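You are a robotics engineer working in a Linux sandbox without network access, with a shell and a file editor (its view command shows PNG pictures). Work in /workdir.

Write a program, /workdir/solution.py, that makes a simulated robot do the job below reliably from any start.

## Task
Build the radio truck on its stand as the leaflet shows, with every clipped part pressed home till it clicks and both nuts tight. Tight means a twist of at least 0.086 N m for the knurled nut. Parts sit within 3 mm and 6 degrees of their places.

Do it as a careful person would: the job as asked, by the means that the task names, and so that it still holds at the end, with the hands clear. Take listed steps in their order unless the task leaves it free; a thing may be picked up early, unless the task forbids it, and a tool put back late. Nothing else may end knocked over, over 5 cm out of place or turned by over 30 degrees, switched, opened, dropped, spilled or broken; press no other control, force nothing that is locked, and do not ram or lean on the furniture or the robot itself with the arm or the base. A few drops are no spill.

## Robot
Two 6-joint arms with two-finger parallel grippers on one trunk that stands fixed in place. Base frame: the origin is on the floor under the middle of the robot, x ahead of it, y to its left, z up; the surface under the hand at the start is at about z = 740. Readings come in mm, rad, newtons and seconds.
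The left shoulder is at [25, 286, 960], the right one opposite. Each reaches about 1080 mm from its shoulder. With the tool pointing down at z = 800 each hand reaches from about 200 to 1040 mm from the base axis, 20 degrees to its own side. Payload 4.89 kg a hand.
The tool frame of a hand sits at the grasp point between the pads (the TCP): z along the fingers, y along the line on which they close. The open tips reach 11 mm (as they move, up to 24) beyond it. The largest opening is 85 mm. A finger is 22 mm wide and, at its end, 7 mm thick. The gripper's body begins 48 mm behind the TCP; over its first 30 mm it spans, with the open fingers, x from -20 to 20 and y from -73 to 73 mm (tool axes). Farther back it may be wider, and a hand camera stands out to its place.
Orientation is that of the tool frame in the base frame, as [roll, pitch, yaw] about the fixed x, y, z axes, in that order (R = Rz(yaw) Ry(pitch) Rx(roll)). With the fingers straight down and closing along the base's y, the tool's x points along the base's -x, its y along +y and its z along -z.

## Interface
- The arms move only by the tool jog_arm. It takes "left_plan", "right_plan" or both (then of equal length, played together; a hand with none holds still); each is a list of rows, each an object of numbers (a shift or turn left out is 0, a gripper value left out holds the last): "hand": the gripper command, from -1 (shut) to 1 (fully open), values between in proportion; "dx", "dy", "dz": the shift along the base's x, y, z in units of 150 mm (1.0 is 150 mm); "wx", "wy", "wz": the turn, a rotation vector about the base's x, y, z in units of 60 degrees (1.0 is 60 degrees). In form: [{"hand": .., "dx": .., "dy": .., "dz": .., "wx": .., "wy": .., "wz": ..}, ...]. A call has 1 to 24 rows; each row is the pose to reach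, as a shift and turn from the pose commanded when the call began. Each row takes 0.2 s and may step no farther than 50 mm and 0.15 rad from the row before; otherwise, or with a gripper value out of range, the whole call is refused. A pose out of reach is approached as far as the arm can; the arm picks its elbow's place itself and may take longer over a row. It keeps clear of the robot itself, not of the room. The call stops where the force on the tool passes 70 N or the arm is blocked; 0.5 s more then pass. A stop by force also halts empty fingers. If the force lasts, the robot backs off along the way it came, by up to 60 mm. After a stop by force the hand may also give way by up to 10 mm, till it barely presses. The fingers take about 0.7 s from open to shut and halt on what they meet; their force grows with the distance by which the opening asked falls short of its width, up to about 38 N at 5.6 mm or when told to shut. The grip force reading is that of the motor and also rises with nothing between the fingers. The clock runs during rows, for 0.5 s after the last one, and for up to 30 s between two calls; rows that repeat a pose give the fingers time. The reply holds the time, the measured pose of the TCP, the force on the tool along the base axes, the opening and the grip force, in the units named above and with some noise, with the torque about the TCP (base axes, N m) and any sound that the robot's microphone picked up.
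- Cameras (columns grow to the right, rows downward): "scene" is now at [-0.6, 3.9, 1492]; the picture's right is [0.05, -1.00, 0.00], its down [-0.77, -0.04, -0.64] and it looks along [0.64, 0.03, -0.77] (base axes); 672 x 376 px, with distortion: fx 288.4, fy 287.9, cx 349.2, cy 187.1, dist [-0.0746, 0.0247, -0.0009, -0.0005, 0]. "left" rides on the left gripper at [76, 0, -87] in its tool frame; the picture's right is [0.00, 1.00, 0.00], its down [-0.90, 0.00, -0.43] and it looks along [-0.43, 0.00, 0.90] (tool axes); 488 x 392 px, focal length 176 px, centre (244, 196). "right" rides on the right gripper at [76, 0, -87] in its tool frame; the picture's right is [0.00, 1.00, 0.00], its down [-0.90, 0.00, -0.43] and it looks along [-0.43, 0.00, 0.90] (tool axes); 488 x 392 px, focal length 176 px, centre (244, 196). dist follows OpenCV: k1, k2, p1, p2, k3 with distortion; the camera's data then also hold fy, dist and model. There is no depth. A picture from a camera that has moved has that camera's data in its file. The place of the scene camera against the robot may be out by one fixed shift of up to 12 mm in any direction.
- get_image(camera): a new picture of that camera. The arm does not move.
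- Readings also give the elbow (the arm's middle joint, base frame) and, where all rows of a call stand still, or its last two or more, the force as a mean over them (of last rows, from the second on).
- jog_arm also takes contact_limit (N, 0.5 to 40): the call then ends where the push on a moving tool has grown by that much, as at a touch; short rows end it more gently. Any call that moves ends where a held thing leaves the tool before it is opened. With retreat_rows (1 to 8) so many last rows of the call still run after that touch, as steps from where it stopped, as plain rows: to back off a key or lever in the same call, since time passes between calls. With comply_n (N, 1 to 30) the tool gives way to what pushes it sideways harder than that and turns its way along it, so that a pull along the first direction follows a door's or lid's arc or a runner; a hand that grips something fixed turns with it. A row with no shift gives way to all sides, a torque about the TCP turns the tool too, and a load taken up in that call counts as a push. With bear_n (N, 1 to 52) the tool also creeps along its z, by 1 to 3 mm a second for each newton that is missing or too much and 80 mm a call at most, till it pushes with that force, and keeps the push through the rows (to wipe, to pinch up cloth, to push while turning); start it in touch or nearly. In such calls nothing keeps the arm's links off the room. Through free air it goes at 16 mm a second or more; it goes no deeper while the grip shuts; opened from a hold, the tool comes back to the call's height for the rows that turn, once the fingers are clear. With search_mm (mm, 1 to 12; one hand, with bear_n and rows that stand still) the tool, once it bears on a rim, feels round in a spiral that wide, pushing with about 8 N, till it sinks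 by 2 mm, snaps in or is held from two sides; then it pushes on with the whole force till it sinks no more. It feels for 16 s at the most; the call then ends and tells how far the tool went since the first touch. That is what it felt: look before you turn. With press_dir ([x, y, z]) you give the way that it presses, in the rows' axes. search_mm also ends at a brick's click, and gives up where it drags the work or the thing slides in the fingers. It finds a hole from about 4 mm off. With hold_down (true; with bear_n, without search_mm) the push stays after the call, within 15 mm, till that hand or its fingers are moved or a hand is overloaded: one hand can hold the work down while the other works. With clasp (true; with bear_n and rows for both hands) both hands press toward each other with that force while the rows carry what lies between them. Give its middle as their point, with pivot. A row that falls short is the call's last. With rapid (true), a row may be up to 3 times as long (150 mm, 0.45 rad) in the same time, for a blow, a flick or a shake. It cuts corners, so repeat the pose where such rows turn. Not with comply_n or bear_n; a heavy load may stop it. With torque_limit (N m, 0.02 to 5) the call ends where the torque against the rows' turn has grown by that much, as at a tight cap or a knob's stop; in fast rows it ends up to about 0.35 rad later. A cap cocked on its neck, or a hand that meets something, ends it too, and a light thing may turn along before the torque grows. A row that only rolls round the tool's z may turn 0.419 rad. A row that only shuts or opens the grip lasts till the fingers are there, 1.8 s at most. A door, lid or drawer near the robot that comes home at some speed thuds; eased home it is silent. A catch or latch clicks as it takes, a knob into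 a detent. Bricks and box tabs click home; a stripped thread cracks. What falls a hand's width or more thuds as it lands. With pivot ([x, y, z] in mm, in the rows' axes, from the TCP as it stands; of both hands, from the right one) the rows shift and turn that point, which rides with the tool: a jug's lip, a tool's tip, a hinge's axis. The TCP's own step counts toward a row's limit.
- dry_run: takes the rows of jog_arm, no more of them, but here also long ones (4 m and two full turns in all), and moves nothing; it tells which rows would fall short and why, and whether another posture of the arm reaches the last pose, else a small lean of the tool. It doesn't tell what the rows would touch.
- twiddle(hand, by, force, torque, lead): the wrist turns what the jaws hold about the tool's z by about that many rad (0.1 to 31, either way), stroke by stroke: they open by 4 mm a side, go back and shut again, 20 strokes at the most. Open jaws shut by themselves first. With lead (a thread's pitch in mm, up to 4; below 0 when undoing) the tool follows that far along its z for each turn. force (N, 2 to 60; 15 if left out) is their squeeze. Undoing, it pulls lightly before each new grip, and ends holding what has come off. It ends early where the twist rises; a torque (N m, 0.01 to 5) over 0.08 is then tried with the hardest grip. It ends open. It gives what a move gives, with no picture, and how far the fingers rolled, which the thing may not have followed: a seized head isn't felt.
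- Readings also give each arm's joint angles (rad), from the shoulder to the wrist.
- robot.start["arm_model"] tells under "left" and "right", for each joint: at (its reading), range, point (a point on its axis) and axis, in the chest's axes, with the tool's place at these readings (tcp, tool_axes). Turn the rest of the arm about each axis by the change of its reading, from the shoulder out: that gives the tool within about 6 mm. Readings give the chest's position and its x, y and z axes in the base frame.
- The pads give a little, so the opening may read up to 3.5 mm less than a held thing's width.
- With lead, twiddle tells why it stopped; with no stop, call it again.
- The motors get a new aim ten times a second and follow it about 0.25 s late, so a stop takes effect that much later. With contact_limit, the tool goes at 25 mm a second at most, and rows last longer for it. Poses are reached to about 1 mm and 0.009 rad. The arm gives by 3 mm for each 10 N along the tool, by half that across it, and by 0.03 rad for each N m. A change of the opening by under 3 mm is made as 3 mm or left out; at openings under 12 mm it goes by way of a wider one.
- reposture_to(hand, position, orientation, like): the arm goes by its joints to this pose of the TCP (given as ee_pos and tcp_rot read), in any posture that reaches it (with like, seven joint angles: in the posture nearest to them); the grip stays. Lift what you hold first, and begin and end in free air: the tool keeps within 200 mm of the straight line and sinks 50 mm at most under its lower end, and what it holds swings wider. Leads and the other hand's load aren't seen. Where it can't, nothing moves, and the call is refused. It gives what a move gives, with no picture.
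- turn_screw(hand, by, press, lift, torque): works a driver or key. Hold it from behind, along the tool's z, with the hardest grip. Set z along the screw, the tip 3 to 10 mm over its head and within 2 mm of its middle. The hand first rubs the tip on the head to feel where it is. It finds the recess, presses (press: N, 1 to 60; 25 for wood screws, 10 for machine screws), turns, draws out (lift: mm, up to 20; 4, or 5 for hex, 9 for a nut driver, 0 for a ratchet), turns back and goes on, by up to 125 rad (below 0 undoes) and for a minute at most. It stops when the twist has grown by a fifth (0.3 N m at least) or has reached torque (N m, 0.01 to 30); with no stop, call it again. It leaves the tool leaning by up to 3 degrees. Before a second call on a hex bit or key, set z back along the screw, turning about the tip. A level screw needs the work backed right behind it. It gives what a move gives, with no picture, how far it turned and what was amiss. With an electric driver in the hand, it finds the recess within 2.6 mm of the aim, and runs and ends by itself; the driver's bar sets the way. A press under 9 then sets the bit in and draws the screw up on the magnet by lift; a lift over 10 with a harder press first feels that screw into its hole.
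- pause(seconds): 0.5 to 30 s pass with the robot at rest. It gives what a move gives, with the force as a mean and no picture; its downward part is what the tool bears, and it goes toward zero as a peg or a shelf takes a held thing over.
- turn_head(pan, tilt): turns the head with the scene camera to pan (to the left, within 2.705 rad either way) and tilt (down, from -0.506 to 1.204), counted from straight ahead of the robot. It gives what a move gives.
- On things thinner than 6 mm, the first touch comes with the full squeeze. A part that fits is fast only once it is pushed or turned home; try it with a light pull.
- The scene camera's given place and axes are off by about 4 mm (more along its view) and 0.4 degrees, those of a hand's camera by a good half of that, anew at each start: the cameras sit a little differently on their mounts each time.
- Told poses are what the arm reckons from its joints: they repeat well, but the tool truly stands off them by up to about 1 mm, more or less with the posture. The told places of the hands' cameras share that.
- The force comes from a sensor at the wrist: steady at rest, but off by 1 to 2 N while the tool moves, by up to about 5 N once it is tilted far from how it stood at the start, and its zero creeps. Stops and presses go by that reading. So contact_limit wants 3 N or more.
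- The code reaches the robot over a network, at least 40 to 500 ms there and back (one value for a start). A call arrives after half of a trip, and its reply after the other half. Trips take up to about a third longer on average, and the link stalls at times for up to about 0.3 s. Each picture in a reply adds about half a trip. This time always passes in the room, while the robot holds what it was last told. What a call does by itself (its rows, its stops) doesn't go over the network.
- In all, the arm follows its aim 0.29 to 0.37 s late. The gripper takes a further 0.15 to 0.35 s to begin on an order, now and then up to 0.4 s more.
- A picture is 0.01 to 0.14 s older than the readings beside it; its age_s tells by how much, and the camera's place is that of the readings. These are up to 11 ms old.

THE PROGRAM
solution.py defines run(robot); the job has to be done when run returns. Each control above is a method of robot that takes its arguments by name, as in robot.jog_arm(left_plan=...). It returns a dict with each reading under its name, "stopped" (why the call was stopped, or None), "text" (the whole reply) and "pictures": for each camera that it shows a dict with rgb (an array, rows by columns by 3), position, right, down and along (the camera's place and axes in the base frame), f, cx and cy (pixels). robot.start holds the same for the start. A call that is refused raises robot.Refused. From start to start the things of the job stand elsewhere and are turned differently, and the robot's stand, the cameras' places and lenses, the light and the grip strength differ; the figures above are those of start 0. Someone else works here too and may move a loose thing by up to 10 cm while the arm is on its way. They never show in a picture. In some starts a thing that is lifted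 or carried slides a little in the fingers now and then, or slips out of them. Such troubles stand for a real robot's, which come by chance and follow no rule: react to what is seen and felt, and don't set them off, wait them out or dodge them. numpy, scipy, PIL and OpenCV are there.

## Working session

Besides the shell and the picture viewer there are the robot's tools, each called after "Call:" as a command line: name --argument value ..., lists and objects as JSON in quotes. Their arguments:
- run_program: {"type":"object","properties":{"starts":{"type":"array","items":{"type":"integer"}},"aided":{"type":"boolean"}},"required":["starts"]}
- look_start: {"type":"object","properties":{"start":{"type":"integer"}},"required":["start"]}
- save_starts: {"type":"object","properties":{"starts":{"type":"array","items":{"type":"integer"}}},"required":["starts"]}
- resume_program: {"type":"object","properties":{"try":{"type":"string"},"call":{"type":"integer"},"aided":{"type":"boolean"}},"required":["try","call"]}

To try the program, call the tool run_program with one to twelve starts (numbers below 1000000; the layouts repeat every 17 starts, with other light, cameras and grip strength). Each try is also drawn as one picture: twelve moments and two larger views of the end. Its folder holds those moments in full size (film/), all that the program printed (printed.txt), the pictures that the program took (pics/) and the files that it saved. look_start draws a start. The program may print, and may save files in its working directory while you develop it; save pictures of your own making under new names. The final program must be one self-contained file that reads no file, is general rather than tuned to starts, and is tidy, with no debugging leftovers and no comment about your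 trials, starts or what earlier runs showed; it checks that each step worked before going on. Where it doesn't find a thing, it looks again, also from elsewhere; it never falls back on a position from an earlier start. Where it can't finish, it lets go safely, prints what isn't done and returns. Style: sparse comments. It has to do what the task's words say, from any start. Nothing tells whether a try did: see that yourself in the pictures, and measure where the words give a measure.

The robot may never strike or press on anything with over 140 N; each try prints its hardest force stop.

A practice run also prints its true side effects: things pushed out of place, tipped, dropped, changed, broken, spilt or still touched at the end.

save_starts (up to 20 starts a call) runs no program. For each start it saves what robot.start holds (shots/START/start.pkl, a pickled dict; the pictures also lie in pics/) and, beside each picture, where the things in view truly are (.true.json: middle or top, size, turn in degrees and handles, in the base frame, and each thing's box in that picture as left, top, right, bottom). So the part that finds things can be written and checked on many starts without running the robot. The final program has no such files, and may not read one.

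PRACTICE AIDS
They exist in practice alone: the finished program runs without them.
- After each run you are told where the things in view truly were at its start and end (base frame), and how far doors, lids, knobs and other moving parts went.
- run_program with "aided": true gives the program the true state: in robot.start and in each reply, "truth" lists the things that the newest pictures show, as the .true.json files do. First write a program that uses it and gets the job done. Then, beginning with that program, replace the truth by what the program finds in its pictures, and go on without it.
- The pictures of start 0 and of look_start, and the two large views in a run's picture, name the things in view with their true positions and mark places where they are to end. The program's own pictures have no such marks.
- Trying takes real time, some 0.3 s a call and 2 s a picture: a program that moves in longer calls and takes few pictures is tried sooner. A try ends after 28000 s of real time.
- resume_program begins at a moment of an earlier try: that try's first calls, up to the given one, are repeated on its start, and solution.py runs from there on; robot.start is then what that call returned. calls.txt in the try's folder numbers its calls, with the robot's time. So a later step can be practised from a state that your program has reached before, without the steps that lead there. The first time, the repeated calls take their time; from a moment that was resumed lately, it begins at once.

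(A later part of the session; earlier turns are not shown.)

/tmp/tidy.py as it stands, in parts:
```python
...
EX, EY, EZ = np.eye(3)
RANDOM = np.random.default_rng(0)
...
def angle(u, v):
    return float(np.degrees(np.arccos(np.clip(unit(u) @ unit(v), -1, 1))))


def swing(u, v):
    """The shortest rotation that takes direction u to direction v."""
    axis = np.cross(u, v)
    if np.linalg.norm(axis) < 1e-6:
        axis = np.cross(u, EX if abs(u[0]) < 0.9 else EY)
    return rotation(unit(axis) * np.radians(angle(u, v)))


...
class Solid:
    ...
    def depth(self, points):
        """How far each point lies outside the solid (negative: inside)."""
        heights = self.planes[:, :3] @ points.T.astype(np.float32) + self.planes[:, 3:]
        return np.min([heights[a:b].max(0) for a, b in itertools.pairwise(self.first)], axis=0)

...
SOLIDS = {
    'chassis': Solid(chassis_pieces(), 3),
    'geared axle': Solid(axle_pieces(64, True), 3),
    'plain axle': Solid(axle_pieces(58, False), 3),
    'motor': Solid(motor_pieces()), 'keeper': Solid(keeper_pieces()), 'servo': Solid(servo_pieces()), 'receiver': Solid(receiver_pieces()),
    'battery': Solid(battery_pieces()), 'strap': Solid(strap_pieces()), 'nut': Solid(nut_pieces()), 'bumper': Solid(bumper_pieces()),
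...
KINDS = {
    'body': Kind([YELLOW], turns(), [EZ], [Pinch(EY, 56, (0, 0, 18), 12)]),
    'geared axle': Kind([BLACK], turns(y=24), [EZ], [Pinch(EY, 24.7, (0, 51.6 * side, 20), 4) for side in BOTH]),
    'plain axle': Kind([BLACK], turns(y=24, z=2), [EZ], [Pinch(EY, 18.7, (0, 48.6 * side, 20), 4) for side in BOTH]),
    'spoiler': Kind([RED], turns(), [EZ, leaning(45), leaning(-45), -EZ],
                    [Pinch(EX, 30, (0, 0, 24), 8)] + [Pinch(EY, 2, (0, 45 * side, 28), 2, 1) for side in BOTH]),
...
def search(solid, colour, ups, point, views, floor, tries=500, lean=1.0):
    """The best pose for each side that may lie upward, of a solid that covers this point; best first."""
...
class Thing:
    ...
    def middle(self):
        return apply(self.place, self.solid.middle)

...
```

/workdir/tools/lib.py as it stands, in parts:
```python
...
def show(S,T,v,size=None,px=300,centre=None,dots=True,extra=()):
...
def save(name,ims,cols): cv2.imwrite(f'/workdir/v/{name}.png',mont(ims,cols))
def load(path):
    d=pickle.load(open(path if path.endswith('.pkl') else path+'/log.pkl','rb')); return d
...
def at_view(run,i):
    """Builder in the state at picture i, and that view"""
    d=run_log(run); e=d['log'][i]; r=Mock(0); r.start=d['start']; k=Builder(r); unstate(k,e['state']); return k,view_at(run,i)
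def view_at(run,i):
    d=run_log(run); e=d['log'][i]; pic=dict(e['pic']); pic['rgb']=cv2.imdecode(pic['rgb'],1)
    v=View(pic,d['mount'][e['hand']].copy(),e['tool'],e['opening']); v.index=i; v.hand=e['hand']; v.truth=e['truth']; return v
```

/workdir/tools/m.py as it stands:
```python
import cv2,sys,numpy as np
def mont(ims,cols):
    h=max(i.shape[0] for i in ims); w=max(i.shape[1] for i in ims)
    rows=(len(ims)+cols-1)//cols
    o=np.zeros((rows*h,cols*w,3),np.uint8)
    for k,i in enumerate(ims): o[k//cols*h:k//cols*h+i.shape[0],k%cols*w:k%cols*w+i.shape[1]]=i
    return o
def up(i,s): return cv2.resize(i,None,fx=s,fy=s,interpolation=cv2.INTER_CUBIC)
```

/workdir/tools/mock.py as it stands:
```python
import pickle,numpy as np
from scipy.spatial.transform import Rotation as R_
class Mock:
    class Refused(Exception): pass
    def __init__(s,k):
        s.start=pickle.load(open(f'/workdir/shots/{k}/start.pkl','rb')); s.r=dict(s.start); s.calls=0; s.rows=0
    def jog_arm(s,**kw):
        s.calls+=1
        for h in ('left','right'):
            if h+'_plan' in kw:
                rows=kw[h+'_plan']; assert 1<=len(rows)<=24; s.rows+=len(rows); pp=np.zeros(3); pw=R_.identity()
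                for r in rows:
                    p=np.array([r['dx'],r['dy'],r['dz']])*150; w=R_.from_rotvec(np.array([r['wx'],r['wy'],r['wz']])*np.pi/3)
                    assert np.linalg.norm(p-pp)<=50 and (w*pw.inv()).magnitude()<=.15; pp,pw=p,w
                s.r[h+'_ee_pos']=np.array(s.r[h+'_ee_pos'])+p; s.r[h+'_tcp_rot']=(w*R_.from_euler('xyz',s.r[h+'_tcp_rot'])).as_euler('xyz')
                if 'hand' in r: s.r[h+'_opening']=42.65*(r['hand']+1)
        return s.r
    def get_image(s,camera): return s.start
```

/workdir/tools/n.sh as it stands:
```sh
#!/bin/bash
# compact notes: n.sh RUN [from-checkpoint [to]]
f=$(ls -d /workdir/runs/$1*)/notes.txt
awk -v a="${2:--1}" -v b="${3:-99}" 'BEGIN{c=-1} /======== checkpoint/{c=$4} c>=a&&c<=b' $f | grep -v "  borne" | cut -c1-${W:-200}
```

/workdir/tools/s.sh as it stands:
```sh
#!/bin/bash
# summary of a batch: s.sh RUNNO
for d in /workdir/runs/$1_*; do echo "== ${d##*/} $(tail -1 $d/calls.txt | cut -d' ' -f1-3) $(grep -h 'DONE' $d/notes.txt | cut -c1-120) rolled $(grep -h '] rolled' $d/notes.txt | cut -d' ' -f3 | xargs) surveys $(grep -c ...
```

```bash
cd /workdir; W=150 N=30 tools/s.sh 044
```

```text
== 044_start200 980 2317.8 s [980] DONE [] cpu 251 rolled 37.8 38.1 surveys 1
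== 044_start201 1472 3098.1 s [1472] DONE [] cpu 326 rolled 37.8 38.0 surveys 5
[119] !! TROUBLE the motor has slipped in the fingers
[490] !! TROUBLE the servo has slipped in the fingers
[1024] !! TROUBLE the body has slipped in the fingers
[1145] > jog_arm {} stopped in row 6 (right hand): the held thing left the tool | heard: thud
[1145] !! TROUBLE the body has slipped in the fingers
== 044_start202 1283 2920.2 s [1283] DONE [] cpu 289 rolled 37.8 38.2 surveys 3
[114] !! TROUBLE the motor has been moved
[610] > jog_arm {} stopped in row 9 (left hand): the held thing left the tool | heard: thud
[610] !! TROUBLE the nut has slipped in the fingers
[1135] > jog_arm {} stopped in row 7 (right hand): the held thing left the tool | heard: thud
[1135] !! TROUBLE the spoiler has slipped in the fingers
== 044_start203 967 1917.6 s [967] DONE [] cpu 251 rolled 37.8 37.8 surveys 1
== 044_start204 1047 2246.9 s [1047] DONE [] cpu 253 rolled 38.0 38.2 surveys 2
== 044_start205 1123 2576.0 s [1123] DONE [] cpu 257 rolled 37.9 37.8 surveys 2
[292] !! TROUBLE the plain axle has slipped in the fingers
== 044_start206 1576 3391.8 s [1576] DONE [] cpu 378 rolled 38.1 37.8 surveys 2
[233] !! TROUBLE the keeper has been moved
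[939] !! TAKE OFF bumper
== 044_start207 1161 2347.8 s [1161] DONE [] cpu 287 rolled 37.8 37.8 surveys 3
[113] > jog_arm {} stopped in row 7 (left hand): the held thing left the tool | heard: thud
[113] !! TROUBLE the motor has slipped in the fingers
[564] !! TROUBLE the nut has been moved
== 044_start208 1460 3018.8 s [1460] DONE ['spoiler'] cpu 480 rolled 37.8 37.8 surveys 2
[775] !! TAKE OFF bumper
[936] !! TROUBLE the body does not go into its seat
[1065] !! TROUBLE the right arm has no clear way
[1065] !! TROUBLE the right arm has no clear way
[1143] > jog_arm {} stopped in row 10 (right hand): the held thing left the tool | heard: thud
[1143] !! TROUBLE the spoiler has slipped in the fingers
[1265] !! TROUBLE there is no room to take the spoiler
[1274] !! TROUBLE there is no room to take the spoiler
[1283] !! TROUBLE there is no room to take the spoiler
[1292] !! TROUBLE there is no room to take the spoiler
[1301] !! TROUBLE there is no room to take the spoiler
[1310] !! TROUBLE there is no room to take the spoiler
[1319] !! TROUBLE there is no room to take the spoiler
[1328] !! TROUBLE there is no room to take the spoiler
[1337] !! TROUBLE there is no room to take the spoiler
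[1346] !! TROUBLE there is no room to take the spoiler
[1355] !! TROUBLE there is no room to take the spoiler
[1364] !! TROUBLE there is no room to take the spoiler
[1374] !! TROUBLE there is no room to take the spoiler
[1383] !! TROUBLE there is no room to take the spoiler
[1392] !! TROUBLE there is no room to take the spoiler
[1401] !! TROUBLE there is no room to take the spoiler
[1411] !! TROUBLE there is no room to take the spoiler
[1420] !! TROUBLE there is no room to take the spoiler
[1429] !! TROUBLE there is no room to take the spoiler
[1438] !! TROUBLE there is no room to take the spoiler
[1447] !! TROUBLE there is no room to take the spoiler
[1456] !! TROUBLE there is no room to take the spoiler
[1456] !! END Traceback (most recent call last): File "solution.py", line 2116, in go try: k.build() ~~~~~~~^^ File "solution.py", line 2045, in build
== 044_start209 1048 2520.1 s [1048] DONE [] cpu 238 rolled 37.8 38.2 surveys 2
[345] !! TROUBLE the fingers did not close on the servo
== 044_start210 1238 2583.2 s [1238] DONE [] cpu 315 rolled 37.8 38.1 surveys 3
[113] !! TROUBLE the motor has been moved
[533] > jog_arm {} stopped in row 7 (left hand): the held thing left the tool | heard: thud
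[533] !! TROUBLE the receiver has slipped in the fingers
== 044_start211 1166 2338.7 s [1166] DONE [] cpu 240 rolled 37.8 38.0 surveys 2
[437] !! TROUBLE the battery has been moved
```

```bash
cd /workdir; W=220 tools/n.sh 044_start208 18 | cut -c1-220 | head -90
```

```text
[1123] ======== checkpoint 18 spoiler cpu 319
[1133] examine spoiler [184, 185, 186] [330.5 -8.4 -27.2] [0. 0. -44.9] s0.63 m0.89 moved 0.3
[1133] -- mount spoiler right [0. -2.1 39.6] [180. 7.5 -90. ] 30 2.9
[1137] hover 187 [0.1 -0. -0.1 -0. -0. -0.1] s0.75 l174 [0.9 0. ]
[1140] gripped 30.1 30 [0.2 -0. -0.7] [0.3 0.9 0.1]
[1143] > jog_arm {} stopped in row 10 (right hand): the held thing left the tool | heard: thud
[1143] !! TROUBLE the spoiler has slipped in the fingers
[1160] followed truck [0.1 -0.1 -0.1 0. 0. 0.1] 0.57
[1227] standing aerial 0.09
[1227] SURVEY 188 214 [('spoiler', [204, 45, -7])]
[1239] examine spoiler [215, 216, 217] [217.8 31.8 -25.2] [0.5 -50. -38.4] s0.61 m0.88 moved 10.0
[1239] -- lay open spoiler right [13.3 45. 51.9] [180. 45. 0.] 2 9.1
[1244] hover 218 [-0.1 -0.2 0. -0. -0. 0.1] s0.59 l231 [0.9 0.1]
[1247] gripped 2.1 2 [-0.6 0. -0.3] [-0.3 1.3 -0.6]
[1251] held 219 spoiler [0.7 -0. -0.3 0.1 1.7 0.2] s0.56 l264 [0.8 0.1] first 0.00
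[1253] put [262.9 100.2 -26.4] [-0. -7.1 -120. ] [-0.1 0.3 -0.2] [0.8 -0.7 -0.7]
[1265] examine spoiler [220, 221, 222] [266.4 105.8 -10.3] [7.3 -90. -129.4] s0.50 m0.70 moved 21.5
[1265] !! TROUBLE there is no room to take the spoiler
[1274] examine spoiler [223, 224, 225] [266.7 105.7 -10.4] [-0.2 -90. -122.1] s0.52 m0.75 moved 0.3
[1274] !! TROUBLE there is no room to take the spoiler
[1283] examine spoiler [226, 227, 228] [266.5 105.8 -12. ] [-9.7 -87.3 -112.5] s0.57 m0.77 moved 0.8
[1283] !! TROUBLE there is no room to take the spoiler
[1292] examine spoiler [229, 230, 231] [266.5 105.9 -10.4] [-0.2 -90. -122.1] s0.52 m0.74 moved 0.8
[1292] !! TROUBLE there is no room to take the spoiler
[1301] examine spoiler [232, 233, 234] [266.3 105.9 -10.4] [-20.6 -90. -101.9] s0.53 m0.75 moved 0.2
[1301] !! TROUBLE there is no room to take the spoiler
[1310] examine spoiler [235, 236, 237] [266.4 106. -10.3] [-17.8 -90. -104.6] s0.53 m0.76 moved 0.1
[1310] !! TROUBLE there is no room to take the spoiler
[1319] examine spoiler [238, 239, 240] [266.4 105.9 -10.3] [-16. -90. -106.3] s0.53 m0.74 moved 0.1
[1319] !! TROUBLE there is no room to take the spoiler
[1328] examine spoiler [241, 242, 243] [266.2 105.9 -10.4] [1.6 -90. -124. ] s0.55 m0.75 moved 0.2
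[1328] !! TROUBLE there is no room to take the spoiler
[1337] examine spoiler [244, 245, 246] [266.4 105.9 -10.4] [-18. -90. -104.4] s0.54 m0.76 moved 0.2
[1337] !! TROUBLE there is no room to take the spoiler
[1346] examine spoiler [247, 248, 249] [266.4 105.9 -10.3] [-13.3 -90. -109.1] s0.54 m0.74 moved 0.1
[1346] !! TROUBLE there is no room to take the spoiler
[1355] examine spoiler [250, 251, 252] [266.4 106.1 -10.4] [-18.4 -90. -103.9] s0.53 m0.73 moved 0.2
[1355] !! TROUBLE there is no room to take the spoiler
[1364] examine spoiler [253, 254, 255] [266.6 106.4 -12.2] [-6.7 -86.7 -115.6] s0.57 m0.69 moved 1.0
[1364] !! TROUBLE there is no room to take the spoiler
[1374] examine spoiler [256, 257, 258] [266.4 105.7 -10.4] [-0.4 -90. -121.9] s0.52 m0.74 moved 1.1
[1374] !! TROUBLE there is no room to take the spoiler
[1383] examine spoiler [259, 260, 261] [266.4 105.8 -10.5] [-10.7 -90. -111.5] s0.52 m0.74 moved 0.1
[1383] !! TROUBLE there is no room to take the spoiler
[1392] examine spoiler [262, 263, 264] [266.4 105.7 -10.4] [-5.2 -90. -117.1] s0.53 m0.77 moved 0.1
[1392] !! TROUBLE there is no room to take the spoiler
[1401] examine spoiler [265, 266, 267] [266.8 105.8 -11.8] [-3.6 -87.5 -118.4] s0.54 m0.75 moved 0.7
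[1401] !! TROUBLE there is no room to take the spoiler
[1411] examine spoiler [268, 269, 270] [266.2 105.8 -10.5] [-13.3 -90. -109.1] s0.56 m0.74 moved 0.8
[1411] !! TROUBLE there is no room to take the spoiler
[1420] examine spoiler [271, 272, 273] [266.3 105.9 -10.4] [-17.9 -90. -104.6] s0.52 m0.74 moved 0.2
[1420] !! TROUBLE there is no room to take the spoiler
[1429] examine spoiler [274, 275, 276] [266.4 105.8 -10.4] [-1.9 -90. -120.4] s0.52 m0.74 moved 0.0
[1429] !! TROUBLE there is no room to take the spoiler
[1438] examine spoiler [277, 278, 279] [266.5 105.7 -10.4] [-10.9 -90. -111.4] s0.50 m0.78 moved 0.2
[1438] !! TROUBLE there is no room to take the spoiler
[1447] examine spoiler [280, 281, 282] [266.4 105.7 -10.4] [0.8 -90. -123. ] s0.54 m0.75 moved 0.1
[1447] !! TROUBLE there is no room to take the spoiler
[1456] examine spoiler [283, 284, 285] [266.4 105.7 -10.4] [-5.2 -90. -117. ] s0.51 m0.76 moved 0.1
[1456] !! TROUBLE there is no room to take the spoiler
[1456] !! END Traceback (most recent call last): File "solution.py", line 2116, in go try: k.build() ~~~~~~~^^ File "solution.py", line 2045, in build self.fit(step) ~~~~~~~~^^^^^^ File "solution.py", line 2026, in fit r
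[1460] DONE ['spoiler'] cpu 480
```

```bash
cd /workdir; tools/py - <<'E'
from lib import *
run='044_start208'
ims=[]
for i,j in ((215,218),(216,218),(217,218),(219,219),(220,223),(221,223),(222,223),(224,226)):
    k,_=at_view(run,j); v=view_at(run,i)
    if i==219: a=k.arms[1]; S,T=a.load.thing.solid,a.tool@a.load.held
    else: t=k.scene.loose[0]; S,T=t.solid,t.place
    ims.append(show(S,T,v,size=150,px=400))
save('a',ims,4)
E
```

```text
(no output)
```

View /workdir/v/a.png

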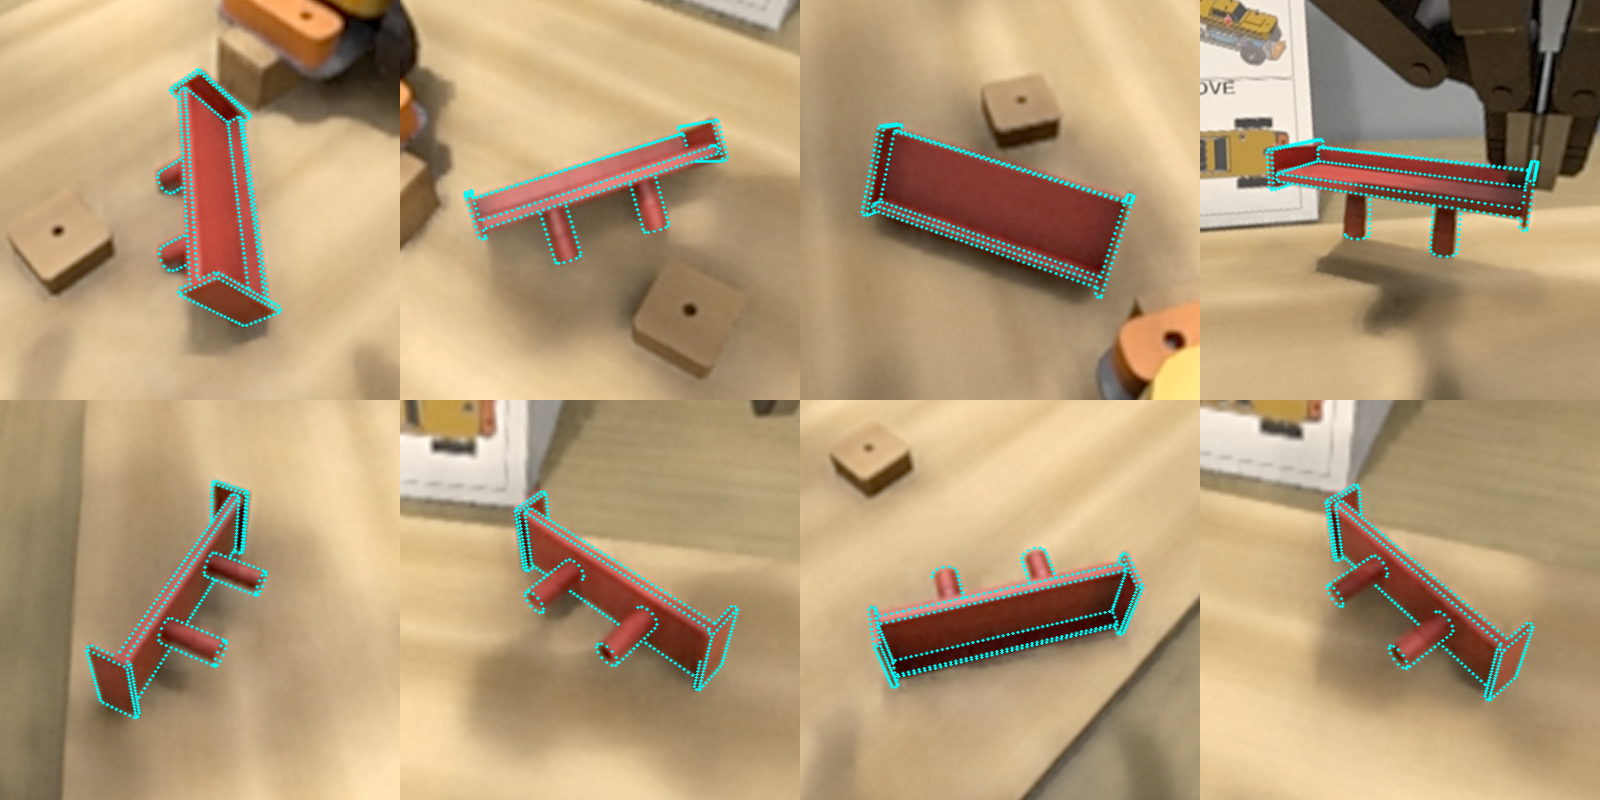

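```bash
cd /workdir; W=170 tools/n.sh 044_start208 11 12 | cut -c1-170 | head -60; echo; W=170 tools/n.sh 044_start208 13 17 | grep -v "borne" | cut -c1-190 | head -70
```

```text
[701] ======== checkpoint 11 bumper cpu 203
[711] examine bumper [120, 121, 122] [99.7 -159.4 -32.5] [-99.6 -90. 175.5] s0.77 m0.88 moved 22.6
[711] -- lay open bumper right [17.1 0. 9.1] [180. 67.5 0. ] 58 7.2
[715] hover 123 [0.1 0.1 -0. 0. 0. -0.1] s0.91 l43 [0.9 0. ]
[718] gripped 58.1 58 [0.1 0. 0.4] [-0.1 1.4 0.9]
[722] held 124 bumper [-0.4 0. -0.3 0.2 -0.5 -0.1] s0.80 l88 [0.9 0. ] first 0.00
[724] put [-0. -186. -30.5] [-0. -20.8 -30. ] [0.3 0.5 0.6] [2.5 -0.1 2.8]
[738] examine bumper [125, 126, 127] [2.2 -186.6 -32.8] [-0. 0. 149.8] s0.68 m0.88 moved 3.2
[738] -- mount bumper left [0. 0. 16.5] [180. 0. 180.] 58 2.1
[742] hover 128 [0.1 0.2 0. 0.1 -0. -0.4] s0.69 l92 [1. 0.]
[745] gripped 58.1 58 [0.1 0. -0.6] [1.2 -0.2 1.2]
[750] held 129 bumper [0.2 0. -0.3 -0.2 0.4 -0.1] s0.71 l100 [0.9 0. ] first 0.00
[750] truck [0.6 0.4 -0. -0. 0. -0.1] s0.46 l431
[752] touch [0.6 0.1 -0.1] [0.1 2. 5.3]
[753] borne 11 [-128.9 0.6 23.4] [179.9 0.2 179.7] [-1.1 2.4 9.7]
[754] borne 14 [-128.8 0.8 23.4] [179.9 0.2 179.7] [-1.8 2.3 13.7]
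[755] borne 17 [-128.8 0.9 23.4] [-180. 0.2 179.6] [-2.1 2.9 16. ]
[756] borne 20 [-128.7 1.1 23.1] [-179.9 0.2 179.6] [-2.8 2.8 20. ]
[765] fingertips [0.1 0.5 -0.5] [0.6 0.7 1.7]
[766] borne 12 [-129.4 0.3 39.6] [-179.9 -0.1 -150.7] [-2.4 1.3 10.9]
[767] borne 16 [-129.4 0.4 39.5] [-179.9 -0.1 -150.8] [-3.9 1.9 16.9]
[768] borne 20 [-129.2 0.9 39.3] [-179.9 -0.1 -150.8] [-4.5 2.1 18.9]
[769] borne 24 [-129.2 1. 39.3] [179.9 0. -150.8] [-2.3 0.1 22.5]
[770] borne 28 [-129.2 1.1 39.3] [179.9 0.1 -150.8] [-3.2 0.1 26.7]
[771] borne 32 [-129.2 1.3 39.3] [179.9 0.1 -150.9] [-5.1 0.5 32.9]
[772] borne 36 [-129. 1.5 39.2] [179.8 0.1 -150.9] [-5.3 0.7 34.9]
[773] borne 40 [-129.1 1.7 39.2] [179.8 0.1 -151. ] [-6.5 0.9 39. ]
[775] !! TAKE OFF bumper
[786] examine bumper [130, 131, 132] [-128.4 -0.1 8.1] [0.3 -1.3 -0.1] s0.71 m0.69 moved 1.3
[786] -- lay open bumper left [9.4 0. -14.2] [0. -22.5 0. ] 58 11.4
[791] hover 133 [0.3 -0.3 0.1 -0.1 0. 0.1] s0.67 l83 [0.9 0.2]
[794] gripped 58.1 58 [-0.7 -0. 0.8] [2.2 1.6 1. ]
[800] held 134 bumper [-0.9 0. 0.9 0.1 2.5 -0.1] s0.65 l98 [1. 0.] first 0.00
[802] put [-132. -186. -30.3] [180. -70.5 -60. ] [-0. 0.1 -0.7] [3.3 2.2 2.9]
[816] examine bumper [135, 136, 137] [251.7 -77.6 -18.9] [0. 0. 20.6] s0.79 m0.89 moved 2.0
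[816] -- mount bumper left [0. 0. 16.5] [180. 0. 0.] 58 4.5
[822] hover 138 [0.7 -0.4 -0.1 -0.1 -0. -0.2] s0.71 l93 [0.9 0. ]
[825] gripped 58.1 58 [0.3 -0. -0.2] [1.7 1.4 0. ]
[829] held 139 bumper [0.5 0.1 -1. -0.1 -0.5 -0.1] s0.77 l100 [0.9 0.1] first 0.00
[829] truck [0.2 0.4 0. -0. 0. -0.3] s0.48 l433
[831] touch [0.9 0.2 1.9] [1.3 0.5 5.8]
[832] borne 11 [-128. 0.9 25.1] [179.8 -0.2 180. ] [0.3 0.7 9.9]
[833] borne 14 [-127.9 1. 25. ] [179.8 -0.2 180. ] [-0.5 1.1 13.7]
[834] > jog_arm {'bear_n': 17}  | heard: snap
[834] borne 17 [-127.9 0.6 23.7] [179.8 -0.2 180. ] [-1.5 2.2 15.8]
[837] ======== checkpoint 12 bumper cpu 234
[848] examine bumper [140, 141, 142] [-133.6 -183.4 -32.5] [-76.4 -90. -162.4] s0.58 m0.85 moved 3.8
[848] -- lay open bumper left [17.1 0. 9.1] [180. -67.5 180. ] 58 7.1
[852] hover 143 [0.8 0.3 -0.2 0. -0.1 0.2] s0.71 l94 [0.9 0. ]
[855] gripped 58.1 58 [0.2 -0. 0. ] [-0.4 0.5 0. ]
[859] held 144 bumper [-0.3 0. 0.1 -0.1 1.1 0.2] s0.84 l101 [1. 0.] first 0.00
[861] put [-132. -186. -30.5] [0. -20.8 150. ] [0.3 0.1 -0.9] [4.6 2.3 3.4]
[873] examine bumper [145, 146, 147] [-134.6 -184.2 -32.9] [-0. 0. 149.8] s0.67 m0.87 moved 4.0
[873] -- mount bumper left [0. 0. 16.5] [180. 0. 0.] 58 1.7
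[878] hover 148 [-0.2 0.2 -0. 0. -0. -0.1] s0.62 l91 [0.9 0. ]
[881] gripped 58.1 58 [-0.4 -0. 0.4] [0.5 1.2 0.8]
[886] held 149 bumper [-2. 0. 2. -0.1 -0.7 0.2] s0.80 l101 [0.1 0. ] first 0.00
[886] truck [0. -0.6 0.1 -0. -0. -0.3] s0.50 l861
[888] touch [-0.7 -0.8 -1.2] [0.4 -2.3 3.3]
[889] borne 11 [127.6 -0.4 25.7] [179.8 -0.6 -179.6] [-0.9 -1.3 9.7]

[894] ======== checkpoint 13 body cpu 243
[907] examine body [150, 151, 152] [352.5 110.5 -2.5] [-0. -0.1 -0.7] s0.60 m0.45 moved 1.2
[907] -- mount body right [0. 0. 26.] [180. 0. 0.] 56 1.4
[912] hover 153 [-0.1 0.1 -0.1 -0.3 -0. 0. ] s0.49 l421 [0.7 0. ]
[915] gripped 56.3 56 [0.4 -0. 0. ] [-0.3 1.2 0.5]
[919] held 154 body [-0.7 -0. -0.2 0.1 0.4 0.2] s0.47 l340 [0.8 0. ] first 0.00
[919] truck [-0.4 0.1 0.1 -0. 0. 0.3] s0.35 l62
[921] touch [-0.5 -0.7 12.1] [0. 1.7 4.6]
[922] > jog_arm {'bear_n': 8, 'search_mm': 3} stopped in row 5 (right hand): it sank and bears again, or is held from two sides | the right tool went since the first touc
[922] SEARCHED [-2.8 -0.5 6.2] [0.5 1.2 1.3]
[925] held 155 body [0.7 -0. 0.5 0.2 0.3 -0.1] s0.47 l341 [0.8 0.1] first 0.00
[925] truck [-0.7 -0.1 0.1 -0. -0. -0.6] s0.45 l64
[927] touch [0.8 0.2 18.1] [0.4 1.1 3.4]
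[928] > jog_arm {'bear_n': 8, 'search_mm': 3} stopped in row 5 (right hand): it sank and bears again, or is held from two sides | the right tool went since the first touc
[928] SEARCHED [-0.7 0.1 7. ] [-0.9 1.5 1.9]
[931] held 156 body [0.2 -0. -2.3 -0.5 -10.5 -0.1] s0.36 l333 [0.7 0.1] SLID 0.17
[931] truck [-0.1 0.4 -0.1 0. -0. 0.7] s0.46 l101
[933] touch [0. -0.5 11.9] [0.1 1.3 -0.2]
[934] > jog_arm {'bear_n': 8, 'search_mm': 3} stopped in row 5 (right hand): it sank and bears again, or is held from two sides | the right tool went since the first touc
[934] SEARCHED [0.6 -0.5 4. ] [0. 1.7 0.9]
[936] !! TROUBLE the body does not go into its seat
[940] held 157 body [-1.1 0.1 4.1 0.2 -0.3 1. ] s0.48 l341 [0.6 0. ] SLID 0.13
[942] put [-72.2 -198. -16.5] [0. 0. -0.] [0.2 -0.3 0.1] [-0.5 2.2 0.1]
[957] examine body [158, 159, 160] [-72.3 -197.1 -16.3] [0. -0. -0.1] s0.52 m0.70 moved 0.9
[957] -- mount body left [0. 0. 26.] [180. 0. 180.] 56 1.4
[962] hover 161 [-0.2 -0.6 0.1 0.3 0. 0.2] s0.57 l389 [0.8 0.1]
[965] gripped 56.0 56 [0.6 0. 0.7] [1. 0.8 0.4]
[969] held 162 body [0.3 0. 0.5 -0.4 0.9 -0.2] s0.58 l273 [0.8 0.1] first 0.00
[969] truck [1.1 -0.2 -0.1 -0. -0. 0.6] s0.45 l83
[971] touch [-0.2 -0. -0.5] [-0.9 0.3 5.6]
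[975] seated body 163 [0.3 -0.1 0.6 0.9 0. -0.1] s0.55 l377 set()
[975] ======== checkpoint 14 stopper cpu 269
[986] examine stopper [164, 165, 166] [-335.9 -30.4 -20.2] [-0. -0. -35.9] s0.68 m0.44 moved 0.4
[986] rival lamp bar s0.17 m-0.58 l201 -5.3
[986] -- mount stopper left [0. 0. 21.5] [180. 0. 0.] 14 2.1
[990] hover 167 [0.6 0.2 -0. 0. -0. -0. ] s0.72 l22 [0.5 0. ]
[993] gripped 13.6 14 [-0.2 0. -0.8] [0.4 0.2 0.1]
[997] held 168 stopper [-0.4 -0. 0.3 -0. -0.3 0. ] s0.59 l15 [-0.1 0. ] first 0.02
[997] truck [0.2 0.1 -0. 0. -0. -0.1] s0.40 l908
[999] touch [0.6 0.1 0.7] [4.5 0.7 1.7]
[1007] fingertips [0.8 -0. 1. ] [0.2 0.3 2. ]
[1011] > jog_arm {'bear_n': 24}  | heard: snap
[1013] ======== checkpoint 15 stopper cpu 274
[1027] examine stopper [169, 170, 171] [90. -185.9 -34.1] [-0. -0. 10.4] s0.73 m0.45 moved 1.1
[1027] -- mount stopper right [0. 0. 21.5] [180. 0. 0.] 14 2.5
[1031] hover 172 [0.6 0.2 -0. 0. -0. -0. ] s0.69 l22 [0.5 0. ]
[1034] gripped 14.0 14 [-0.2 0. -0.5] [-0.2 1.1 0.5]
[1038] held 173 stopper [-0.2 -0. 0.4 -0. -0.2 0. ] s0.64 l15 [-0. 0.] first 0.00
[1038] truck [-0.4 0. 0. 0. 0. -0.4] s0.51 l857
[1040] touch [0.3 0.7 0.9] [0.9 1.4 5.4]
[1048] fingertips [0.2 -0.6 0.8] [-0.5 1.7 1.3]
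[1052] > jog_arm {'bear_n': 24}  | heard: snap
[1054] ======== checkpoint 16 aerial cpu 280
[1064] examine aerial [174, 175, 176] [255.8 16.7 -27. ] [0. 0. 15.1] s0.72 m-0.44 moved 1.2
[1064] -- mount aerial right [-5.9 0. 43.8] [180. 22.5 180. ] 8.2 7.8
[1065] !! TROUBLE the right arm has no clear way
[1065] -- mount aerial right [-5.9 0. 43.8] [180. -22.5 0. ] 8.2 7.8
[1065] !! TROUBLE the right arm has no clear way
[1065] -- mount aerial right [-9. 0. 44.7] [180. 22.5 180. ] 8.2 7.7
[1069] hover 177 [-1.1 -0. -0.1 -0.1 -0. -0. ] s0.66 l83 [0.4 0.2]
[1072] gripped 8.8 8.2 [-0.5 0. 0.2] [0.6 0.8 -0.9]
[1081] holding [-63.4 -27.9 66.1] [-159.8 -0. -90.3] [0.9 1.1 6.8]
[1082] held 178 aerial [-1.4 0. -0.3 -0. 1.8 -0.1] s0.65 l63 [0.3 0.7] first 0.07
[1082] truck [-0.3 0.4 0. -0. 0. 0.1] s0.45 l1128
[1084] touch [0.4 0.6 1.6] [2.1 0.1 5.6]
[1086] > jog_arm {'bear_n': 14}  | heard: snap
[1090] ======== checkpoint 17 lamp bar cpu 315
[1104] examine lamp bar [179, 180, 181] [204.2 -186.2 -34.9] [-0. -0. -90.1] s0.69 m0.64 moved 0.7
[1104] -- mount lamp bar right [0. 0. 18.1] [180. 0. 0.] 50 2.1
[1108] hover 182 [-0. 0.4 -0.1 -0. -0. 0.2] s0.62 l119 [0.6 0. ]
```

```bash
cd /workdir; cat > /tmp/puts.py <<'E'
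import glob,re,sys,collections,numpy as np
from scipy.spatial.transform import Rotation as R
num=r'\[([^\]]*)\]'
stat=collections.defaultdict(list)
for f in sorted(glob.glob('/workdir/runs/0[34]*/notes.txt')):
    if f.split('/')[3][:3]<sys.argv[1]: continue
    kind=None; pend=[]
    for l in open(f):
        if m:=re.search(r'-- (?:lay open|mount) (.*?) (left|right)',l): kind=m[1]
        elif m:=re.search(r'\] put '+num+' '+num,l): pend.append((kind,np.array(m[1].split(),float),np.array(m[2].split(),float)))
        elif m:=re.search(r'\] examine (.*?) \[[^\]]*\] '+num+' '+num,l):
            p,e=np.array(m[2].split(),float),np.array(m[3].split(),float)
            for x in pend:
                if x[0]==m[1] and np.linalg.norm(x[1]-p)<45:
                    z=lambda e:R.from_euler('xyz',e,True).as_matrix()[2]
                    a,b=z(x[2]),z(e); t=lambda v:round(np.degrees(np.arccos(v[2])))
                    stat[m[1]].append((t(a),t(b),f.split('/')[3])); pend=[y for y in pend if y is not x]; break
for k,v in stat.items():
    print(k,len(v),'tipped puts',sum(3<a%90<87 for a,b,_ in v),'odd:',[x for x in v if abs(x[0]-x[1])>30])
E
tools/py /tmp/puts.py 036
```

```text
/tmp/puts.py:16: RuntimeWarning: invalid value encountered in arccos
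  a,b=z(x[2]),z(e); t=lambda v:round(np.degrees(np.arccos(v[2])))
Traceback (most recent call last):
  File "/tmp/puts.py", line 17, in <module>
    stat[m[1]].append((t(a),t(b),f.split('/')[3])); pend=[y for y in pend if y is not x]; break
                            ~^^^
  File "/tmp/puts.py", line 16, in <lambda>
    a,b=z(x[2]),z(e); t=lambda v:round(np.degrees(np.arccos(v[2])))
                                 ~~~~~^^^^^^^^^^^^^^^^^^^^^^^^^^^^^
ValueError: cannot convert float NaN to integer
```

```bash
cd /workdir; sed -i 's/np.arccos(v\[2\])/np.arccos(np.clip(v[2],-1,1))/' /tmp/puts.py; tools/py /tmp/puts.py 036; cat > /tmp/body.py <<'E'
import glob,re,sys
kind=sys.argv[2]
for f in sorted(glob.glob('/workdir/runs/0[345]*/notes.txt')):
    if f.split('/')[3][:3]<sys.argv[1]: continue
    on=False; out=''
    for l in open(f):
        l=l.split('] ',1)[-1].strip()
        if l.startswith('-- '): on=l.startswith('-- mount '+kind); out+=' ||'+l.split()[3][0] if on else ''
        if l.startswith('===='): on=False
        if on:
            v=re.findall(r'\[([^\]]*)\]',l); s=re.findall(r' (s[\d.]+ l\d+)',l)
            if l.startswith('held'): a=v[0].split(); out+=f' H({a[0]},{a[1]},{a[5]})'
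            if l.startswith('truck'): a=v[0].split(); out+=f' T({a[0]},{a[1]},{a[5]} {s[0]})'
            if l.startswith('touch'): out+=' t'+v[0].split()[2]
            if l.startswith('SEARCHED'): out+=' S['+v[0]+']'
            if l.startswith('seated'): a=v[0].split(); out+=f' ok({a[0]},{a[1]},{a[5]})'
    print(f.split('/')[3][:3]+f.split('/')[3][9:],out[:260])
E
tools/py /tmp/body.py 040 body
```

```text
geared axle 1 tipped puts 0 odd: []
keeper 29 tipped puts 14 odd: [(7, 180, '038_start110'), (7, 180, '043_start135')]
servo 49 tipped puts 36 odd: []
strap 24 tipped puts 0 odd: []
bumper 44 tipped puts 10 odd: []
receiver 23 tipped puts 5 odd: []
battery 6 tipped puts 0 odd: []
nut 12 tipped puts 0 odd: []
stopper 35 tipped puts 10 odd: [(20, 90, '043_start134'), (20, 90, '043_start134'), (20, 90, '043_start134'), (20, 90, '043_start134'), (20, 90, '044_start211')]
motor 10 tipped puts 2 odd: []
lamp bar 11 tipped puts 2 odd: []
body 16 tipped puts 0 odd: []
spoiler 7 tipped puts 1 odd: [(7, 90, '044_start208')]
040120 
041120 
042120  ||r H(-0.,0.,-0.2) T(-0.6,0.6,-0.4 s0.62 l47) t18.8 S[-0.4 -1. -0.3] ok(1.2,-0.4,0.)
042124  ||r H(0.1,-0.,0.1) T(1.1,-0.5,0.8 s0.52 l65) t19.7 S[-1.1 -0.9 -0.3] ok(-0.6,-0.6,-0.4)
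043127  ||r H(1.3,-0.,-0.) T(0.5,-0.5,0.4 s0.39 l65) t-0.1 ok(-0.,-0.2,-0.1)
043129  ||r H(1.4,0.,0.4) T(0.4,0.8,0.4 s0.55 l65) t8.3 S[-0.7 -1.7 -0.6] ok(-1.3,1.3,-0.7)
043130  ||r H(-0.2,-0.,0.1) T(0.3,0.5,0.6 s0.45 l73) t-0. ok(0.1,-0.6,-0.3)
043131  ||r H(-0.6,-0.,0.1) T(0.6,-0.1,0.4 s0.55 l62) t11.6 S[-0.8 -1.5 1. ] ok(-0.7,0.2,-0.9)
043132  ||r H(-0.1,0.,0.1) T(-0.1,0.2,0.4 s0.49 l78) t0.2 ok(0.4,-0.5,-0.1)
043133  ||r H(-0.3,0.,-0.2) T(-0.5,0.,-0.7 s0.48 l62) t18.5 S[-0.2 -0.5 11.8] H(-2.1,-0.1,0.2) T(-0.1,2.5,-0.2 s0.47 l93) t-0.2 ok(-0.1,-1.9,0.2)
043134  ||r H(-1.1,-0.,0.1) T(0.5,0.2,0.2 s0.46 l72) t1. ok(0.2,-1.3,0.1)
043135  ||r H(-0.3,0.,-0.4) T(0.4,0.1,0.1 s0.68 l45) t0. ok(-0.3,-0.5,0.2)
043138 
043139  ||r H(-0.5,-0.,-0.2) T(1.,-0.4,0.6 s0.33 l64) t7.3 S[-0.4 2. -0.2] ok(0.,0.3,0.2)
043140  ||r H(1.,0.,-0.) T(0.5,0.7,0.3 s0.54 l65) t-0.6 ok(0.5,-0.3,-0.)
043143  ||r H(-0.1,-0.,-0.2) T(0.6,-0.1,-0.3 s0.57 l54) t0.1 ok(0.2,-0.2,0.)
044200  ||r H(-0.1,-0.1,0.1) T(-0.1,0.6,0.9 s0.47 l79) t2.1 ok(0.1,-0.5,-0.2)
044201  ||r ||r ||r H(1.2,-0.,-0.) T(0.3,0.3,0.1 s0.61 l60) t0.1 ok(0.,-0.7,0.1)
044202  ||r H(-0.2,0.1,0.2) T(-0.3,-1.,0. s0.42 l65) t-0.3 ok(0.9,-0.3,-0.2)
044203  ||r H(0.,-0.,-0.1) T(0.1,0.2,0.5 s0.52 l57) t0.5 ok(0.5,-0.5,0.1)
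044204  ||r H(0.,0.,-0.3) T(0.6,0.7,0.1 s0.90 l36) t16.6 S[-0.4 -2. 0.2] ok(-0.1,-0.7,0.1)
044205  ||r H(0.5,0.,0.2) T(1.2,0.9,0.8 s0.57 l38) t10.9 S[-0.4 0.1 5.9] H(0.,-0.,0.2) T(-0.9,-0.3,-0.5 s0.84 l47) t5.7 S[-1.1 -1.6 -0.2] ok(-1.1,0.5,-0.7)
044206  ||r H(-0.4,0.,-0.) T(1.1,0.5,0.5 s0.58 l55) t9.4 S[-1.9 -1.7 1.7] ok(-1.5,-0.4,-0.9)
044207  ||r H(-0.8,0.,-0.) T(-0.3,-1.1,0.1 s0.54 l69) t17. S[0.2 1. 0.5] ok(0.2,-0.2,-0.3)
044208  ||r H(-0.7,-0.,0.2) T(-0.4,0.1,0.3 s0.35 l62) t12.1 S[-2.8 -0.5 6.2] H(0.7,-0.,-0.1) T(-0.7,-0.1,-0.6 s0.45 l64) t18.1 S[-0.7 0.1 7. ] H(0.2,-0.,-0.1) T(-0.1,0.4,0.7 s0.46 l101) t11.9 S[0.6 -0.5 4. ] H(-1.1,0.1,1.) ||l H(0.3,0.,-0.2) T(1.1,-0.2,0.6 s0.45 l83)
044209  ||r H(-0.3,-0.,0.) T(0.9,-0.3,1. s0.48 l61) t7.9 S[-1.1 0.1 -0.1] ok(-0.6,-0.8,-1.2)
044210  ||r H(0.3,-0.,0.2) T(0.6,-0.1,0.7 s0.39 l68) t-0.5 ok(-0.8,-1.2,-0.1)
044211  ||r H(-0.5,-0.1,-0.2) T(0.4,1.,0.1 s0.68 l51) t12.1 S[0.5 0.5 6.9] H(0.7,-0.1,0.1) T(-0.1,-0.2,-0. s0.82 l54) t5.7 S[-0.2 -2.2 -0.4] ok(-0.2,-1.8,0.1) ok(0.,-1.2,-0.1)
```

```bash
cd /workdir; cat > /tmp/stable.py <<'E'
from lib import *
def com(S):
    P=RANDOM.uniform(S.low,S.high,(60000,3)); return P[S.depth(P)<0].mean(0)
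def stable(kind):
    S=SOLIDS[kind]; c=com(S); H=ConvexHull(S.corners); eq,idx=np.unique(H.equations.round(2),axis=0,return_inverse=True); out=[]
    for i,e in enumerate(eq):
        e=H.equations[idx==i][0]; n=e[:3]; h=-(n@c+e[3]); P=S.corners[abs(S.corners@n+e[3])<.3]; R=swing(n,-EZ); Q=((P-c)@R.T)[:,:2]
        try: m=-ConvexHull(Q).equations[:,2].max()
        except Exception: continue
        a=np.degrees(np.arctan2(m,h))
        if a>4 and not any(min(angle(t[:3,:3]@-n,u) for t in KINDS[kind].turns)<12 for u,_ in out): out.append((-n,a))
    return out
if __name__=='__main__':
  for kind in KINDS:
    print(kind,com(SOLIDS[kind]).round(1),SOLIDS[kind].middle.round(1),[(u.round(2).tolist(),round(a),'known' if min(angle(t[:3,:3]@u,v) for t in KINDS[kind].turns for v in KINDS[kind].ups)<12 else 'NEW') for u,a in stable(kind)])
E
tools/py /tmp/stable.py; for k in "geared axle" "plain axle" motor keeper receiver servo battery strap nut bumper stopper aerial "lamp bar" spoiler; do echo "$k: mounts $(tools/py /tmp/body.py 043 "$k" | grep -o ' t[-0-9]' | wc -l) searches $(tools/py /tmp/body.py 043 "$k" | grep -o ' S\[' | wc -l)"; done
```

```text
body [ 0.6 -0.  -6.9] [0.1 0.  5.8] [([0.2, -0.0, -0.98], 16, 'NEW'), ([-0.0, 1.0, 0.0], 10, 'NEW'), ([0.0, 0.95, -0.33], 9, 'NEW'), ([-0.0, 0.53, -0.85], 6, 'NEW'), ([-0.0, -0.0, 1.0], 65, 'known'), ([0.0, -0.53, -0.85], 6, 'NEW'), ([-0.0, -0.95, -0.33], 9, 'NEW'), ([-0.0, -1.0, 0.0], 10, 'NEW'), ([-0.31, -0.0, -0.95], 10, 'NEW')]
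geared axle [0.  0.4 0.1] [0. 0. 0.] [([1.0, -0.0, -0.0], 7, 'known'), ([0.0, 1.0, 0.0], 22, 'NEW'), ([-0.0, -1.0, -0.0], 23, 'NEW')]
plain axle [0.1 0.  0. ] [0. 0. 0.] [([1.0, -0.0, -0.0], 7, 'known'), ([-0.0, 1.0, -0.0], 24, 'NEW')]
spoiler [-1.1 -0.5 21.5] [ 0.  0. 17.] [([1.0, 0.0, 0.0], 9, 'NEW'), ([0.84, -0.0, 0.54], 24, 'NEW'), ([-0.0, 0.0, 1.0], 10, 'known'), ([0.0, 0.0, -1.0], 52, 'known'), ([-0.84, -0.0, 0.54], 25, 'NEW'), ([-1.0, 0.0, -0.0], 8, 'NEW')]
battery [ 0.1 -0.   0. ] [0.  0.  0.1] [([1.0, 0.0, 0.0], 16, 'NEW'), ([-0.0, 1.0, -0.0], 29, 'known'), ([0.0, 0.0, 1.0], 61, 'known'), ([-0.0, 0.0, -1.0], 60, 'known')]
keeper [-0.  -0.1  2. ] [0. 0. 0.] [([0.84, -0.0, 0.54], 19, 'known'), ([0.81, -0.0, -0.59], 26, 'known'), ([0.0, -0.0, 1.0], 12, 'known'), ([0.0, 0.0, -1.0], 27, 'known')]
bumper [-0.  0. -0.] [0. 0. 0.] [([1.0, -0.0, -0.0], 43, 'known'), ([0.03, -0.0, 1.0], 18, 'known'), ([0.0, 1.0, -0.0], 5, 'NEW')]
servo [ 0.3 -0.  -2.8] [ 0.   0.  -0.2] [([1.0, 0.0, 0.0], 27, 'known'), ([-0.0, 1.0, -0.0], 59, 'known'), ([0.0, 0.0, 1.0], 26, 'known'), ([-0.0, -0.0, -1.0], 6, 'NEW'), ([-0.0, -1.0, 0.0], 59, 'known'), ([-1.0, 0.0, 0.0], 28, 'known')]
receiver [0. 0. 0.] [0.  0.  0.1] [([1.0, 0.0, 0.0], 32, 'known'), ([-0.0, 1.0, -0.0], 45, 'known'), ([0.0, 0.0, 1.0], 45, 'known'), ([-0.0, -0.0, -1.0], 44, 'known')]
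motor [ 0.  -3.1  0. ] [0. 0. 0.] [([1.0, 0.0, -0.0], 9, 'known'), ([-0.0, 1.0, -0.0], 32, 'known'), ([0.0, -1.0, -0.0], 19, 'known')]
strap [ 0.1 -0.   3.9] [0.  0.  6.4] [([0.0, 0.94, -0.33], 27, 'NEW'), ([0.0, 0.03, 1.0], 32, 'known'), ([0.0, 0.0, -1.0], 21, 'known')]
lamp bar [ 0.2 -0.  -0. ] [0.5 0.  0. ] [([1.0, 0.0, 0.0], 47, 'known'), ([0.05, -0.0, 1.0], 21, 'known'), ([-0.0, 1.0, -0.0], 12, 'NEW'), ([-1.0, 0.0, 0.0], 31, 'known')]
nut [-0.  0. -0.] [0. 0. 0.] [([1.0, -0.0, -0.0], 9, 'known'), ([0.03, 0.01, 1.0], 21, 'known')]
stopper [-0.   0.  -0.5] [ 0.   0.  -0.1] [([1.0, 0.0, 0.0], 9, 'known'), ([0.2, -0.0, -0.98], 13, 'NEW'), ([0.04, -0.0, 1.0], 24, 'known')]
aerial [-0.   0.  47.1] [ 0.  -0.  62.5] [([1.0, -0.0, -0.02], 15, 'known')]
geared axle: mounts 23 searches 4
plain axle: mounts 23 searches 3
motor: mounts 24 searches 0
keeper: mounts 46 searches 3
receiver: mounts 23 searches 3
servo: mounts 23 searches 4
battery: mounts 23 searches 6
strap: mounts 23 searches 3
nut: mounts 46 searches 4
bumper: mounts 49 searches 15
stopper: mounts 46 searches 11
aerial: mounts 23 searches 4
lamp bar: mounts 22 searches 2
spoiler: mounts 21 searches 6
```

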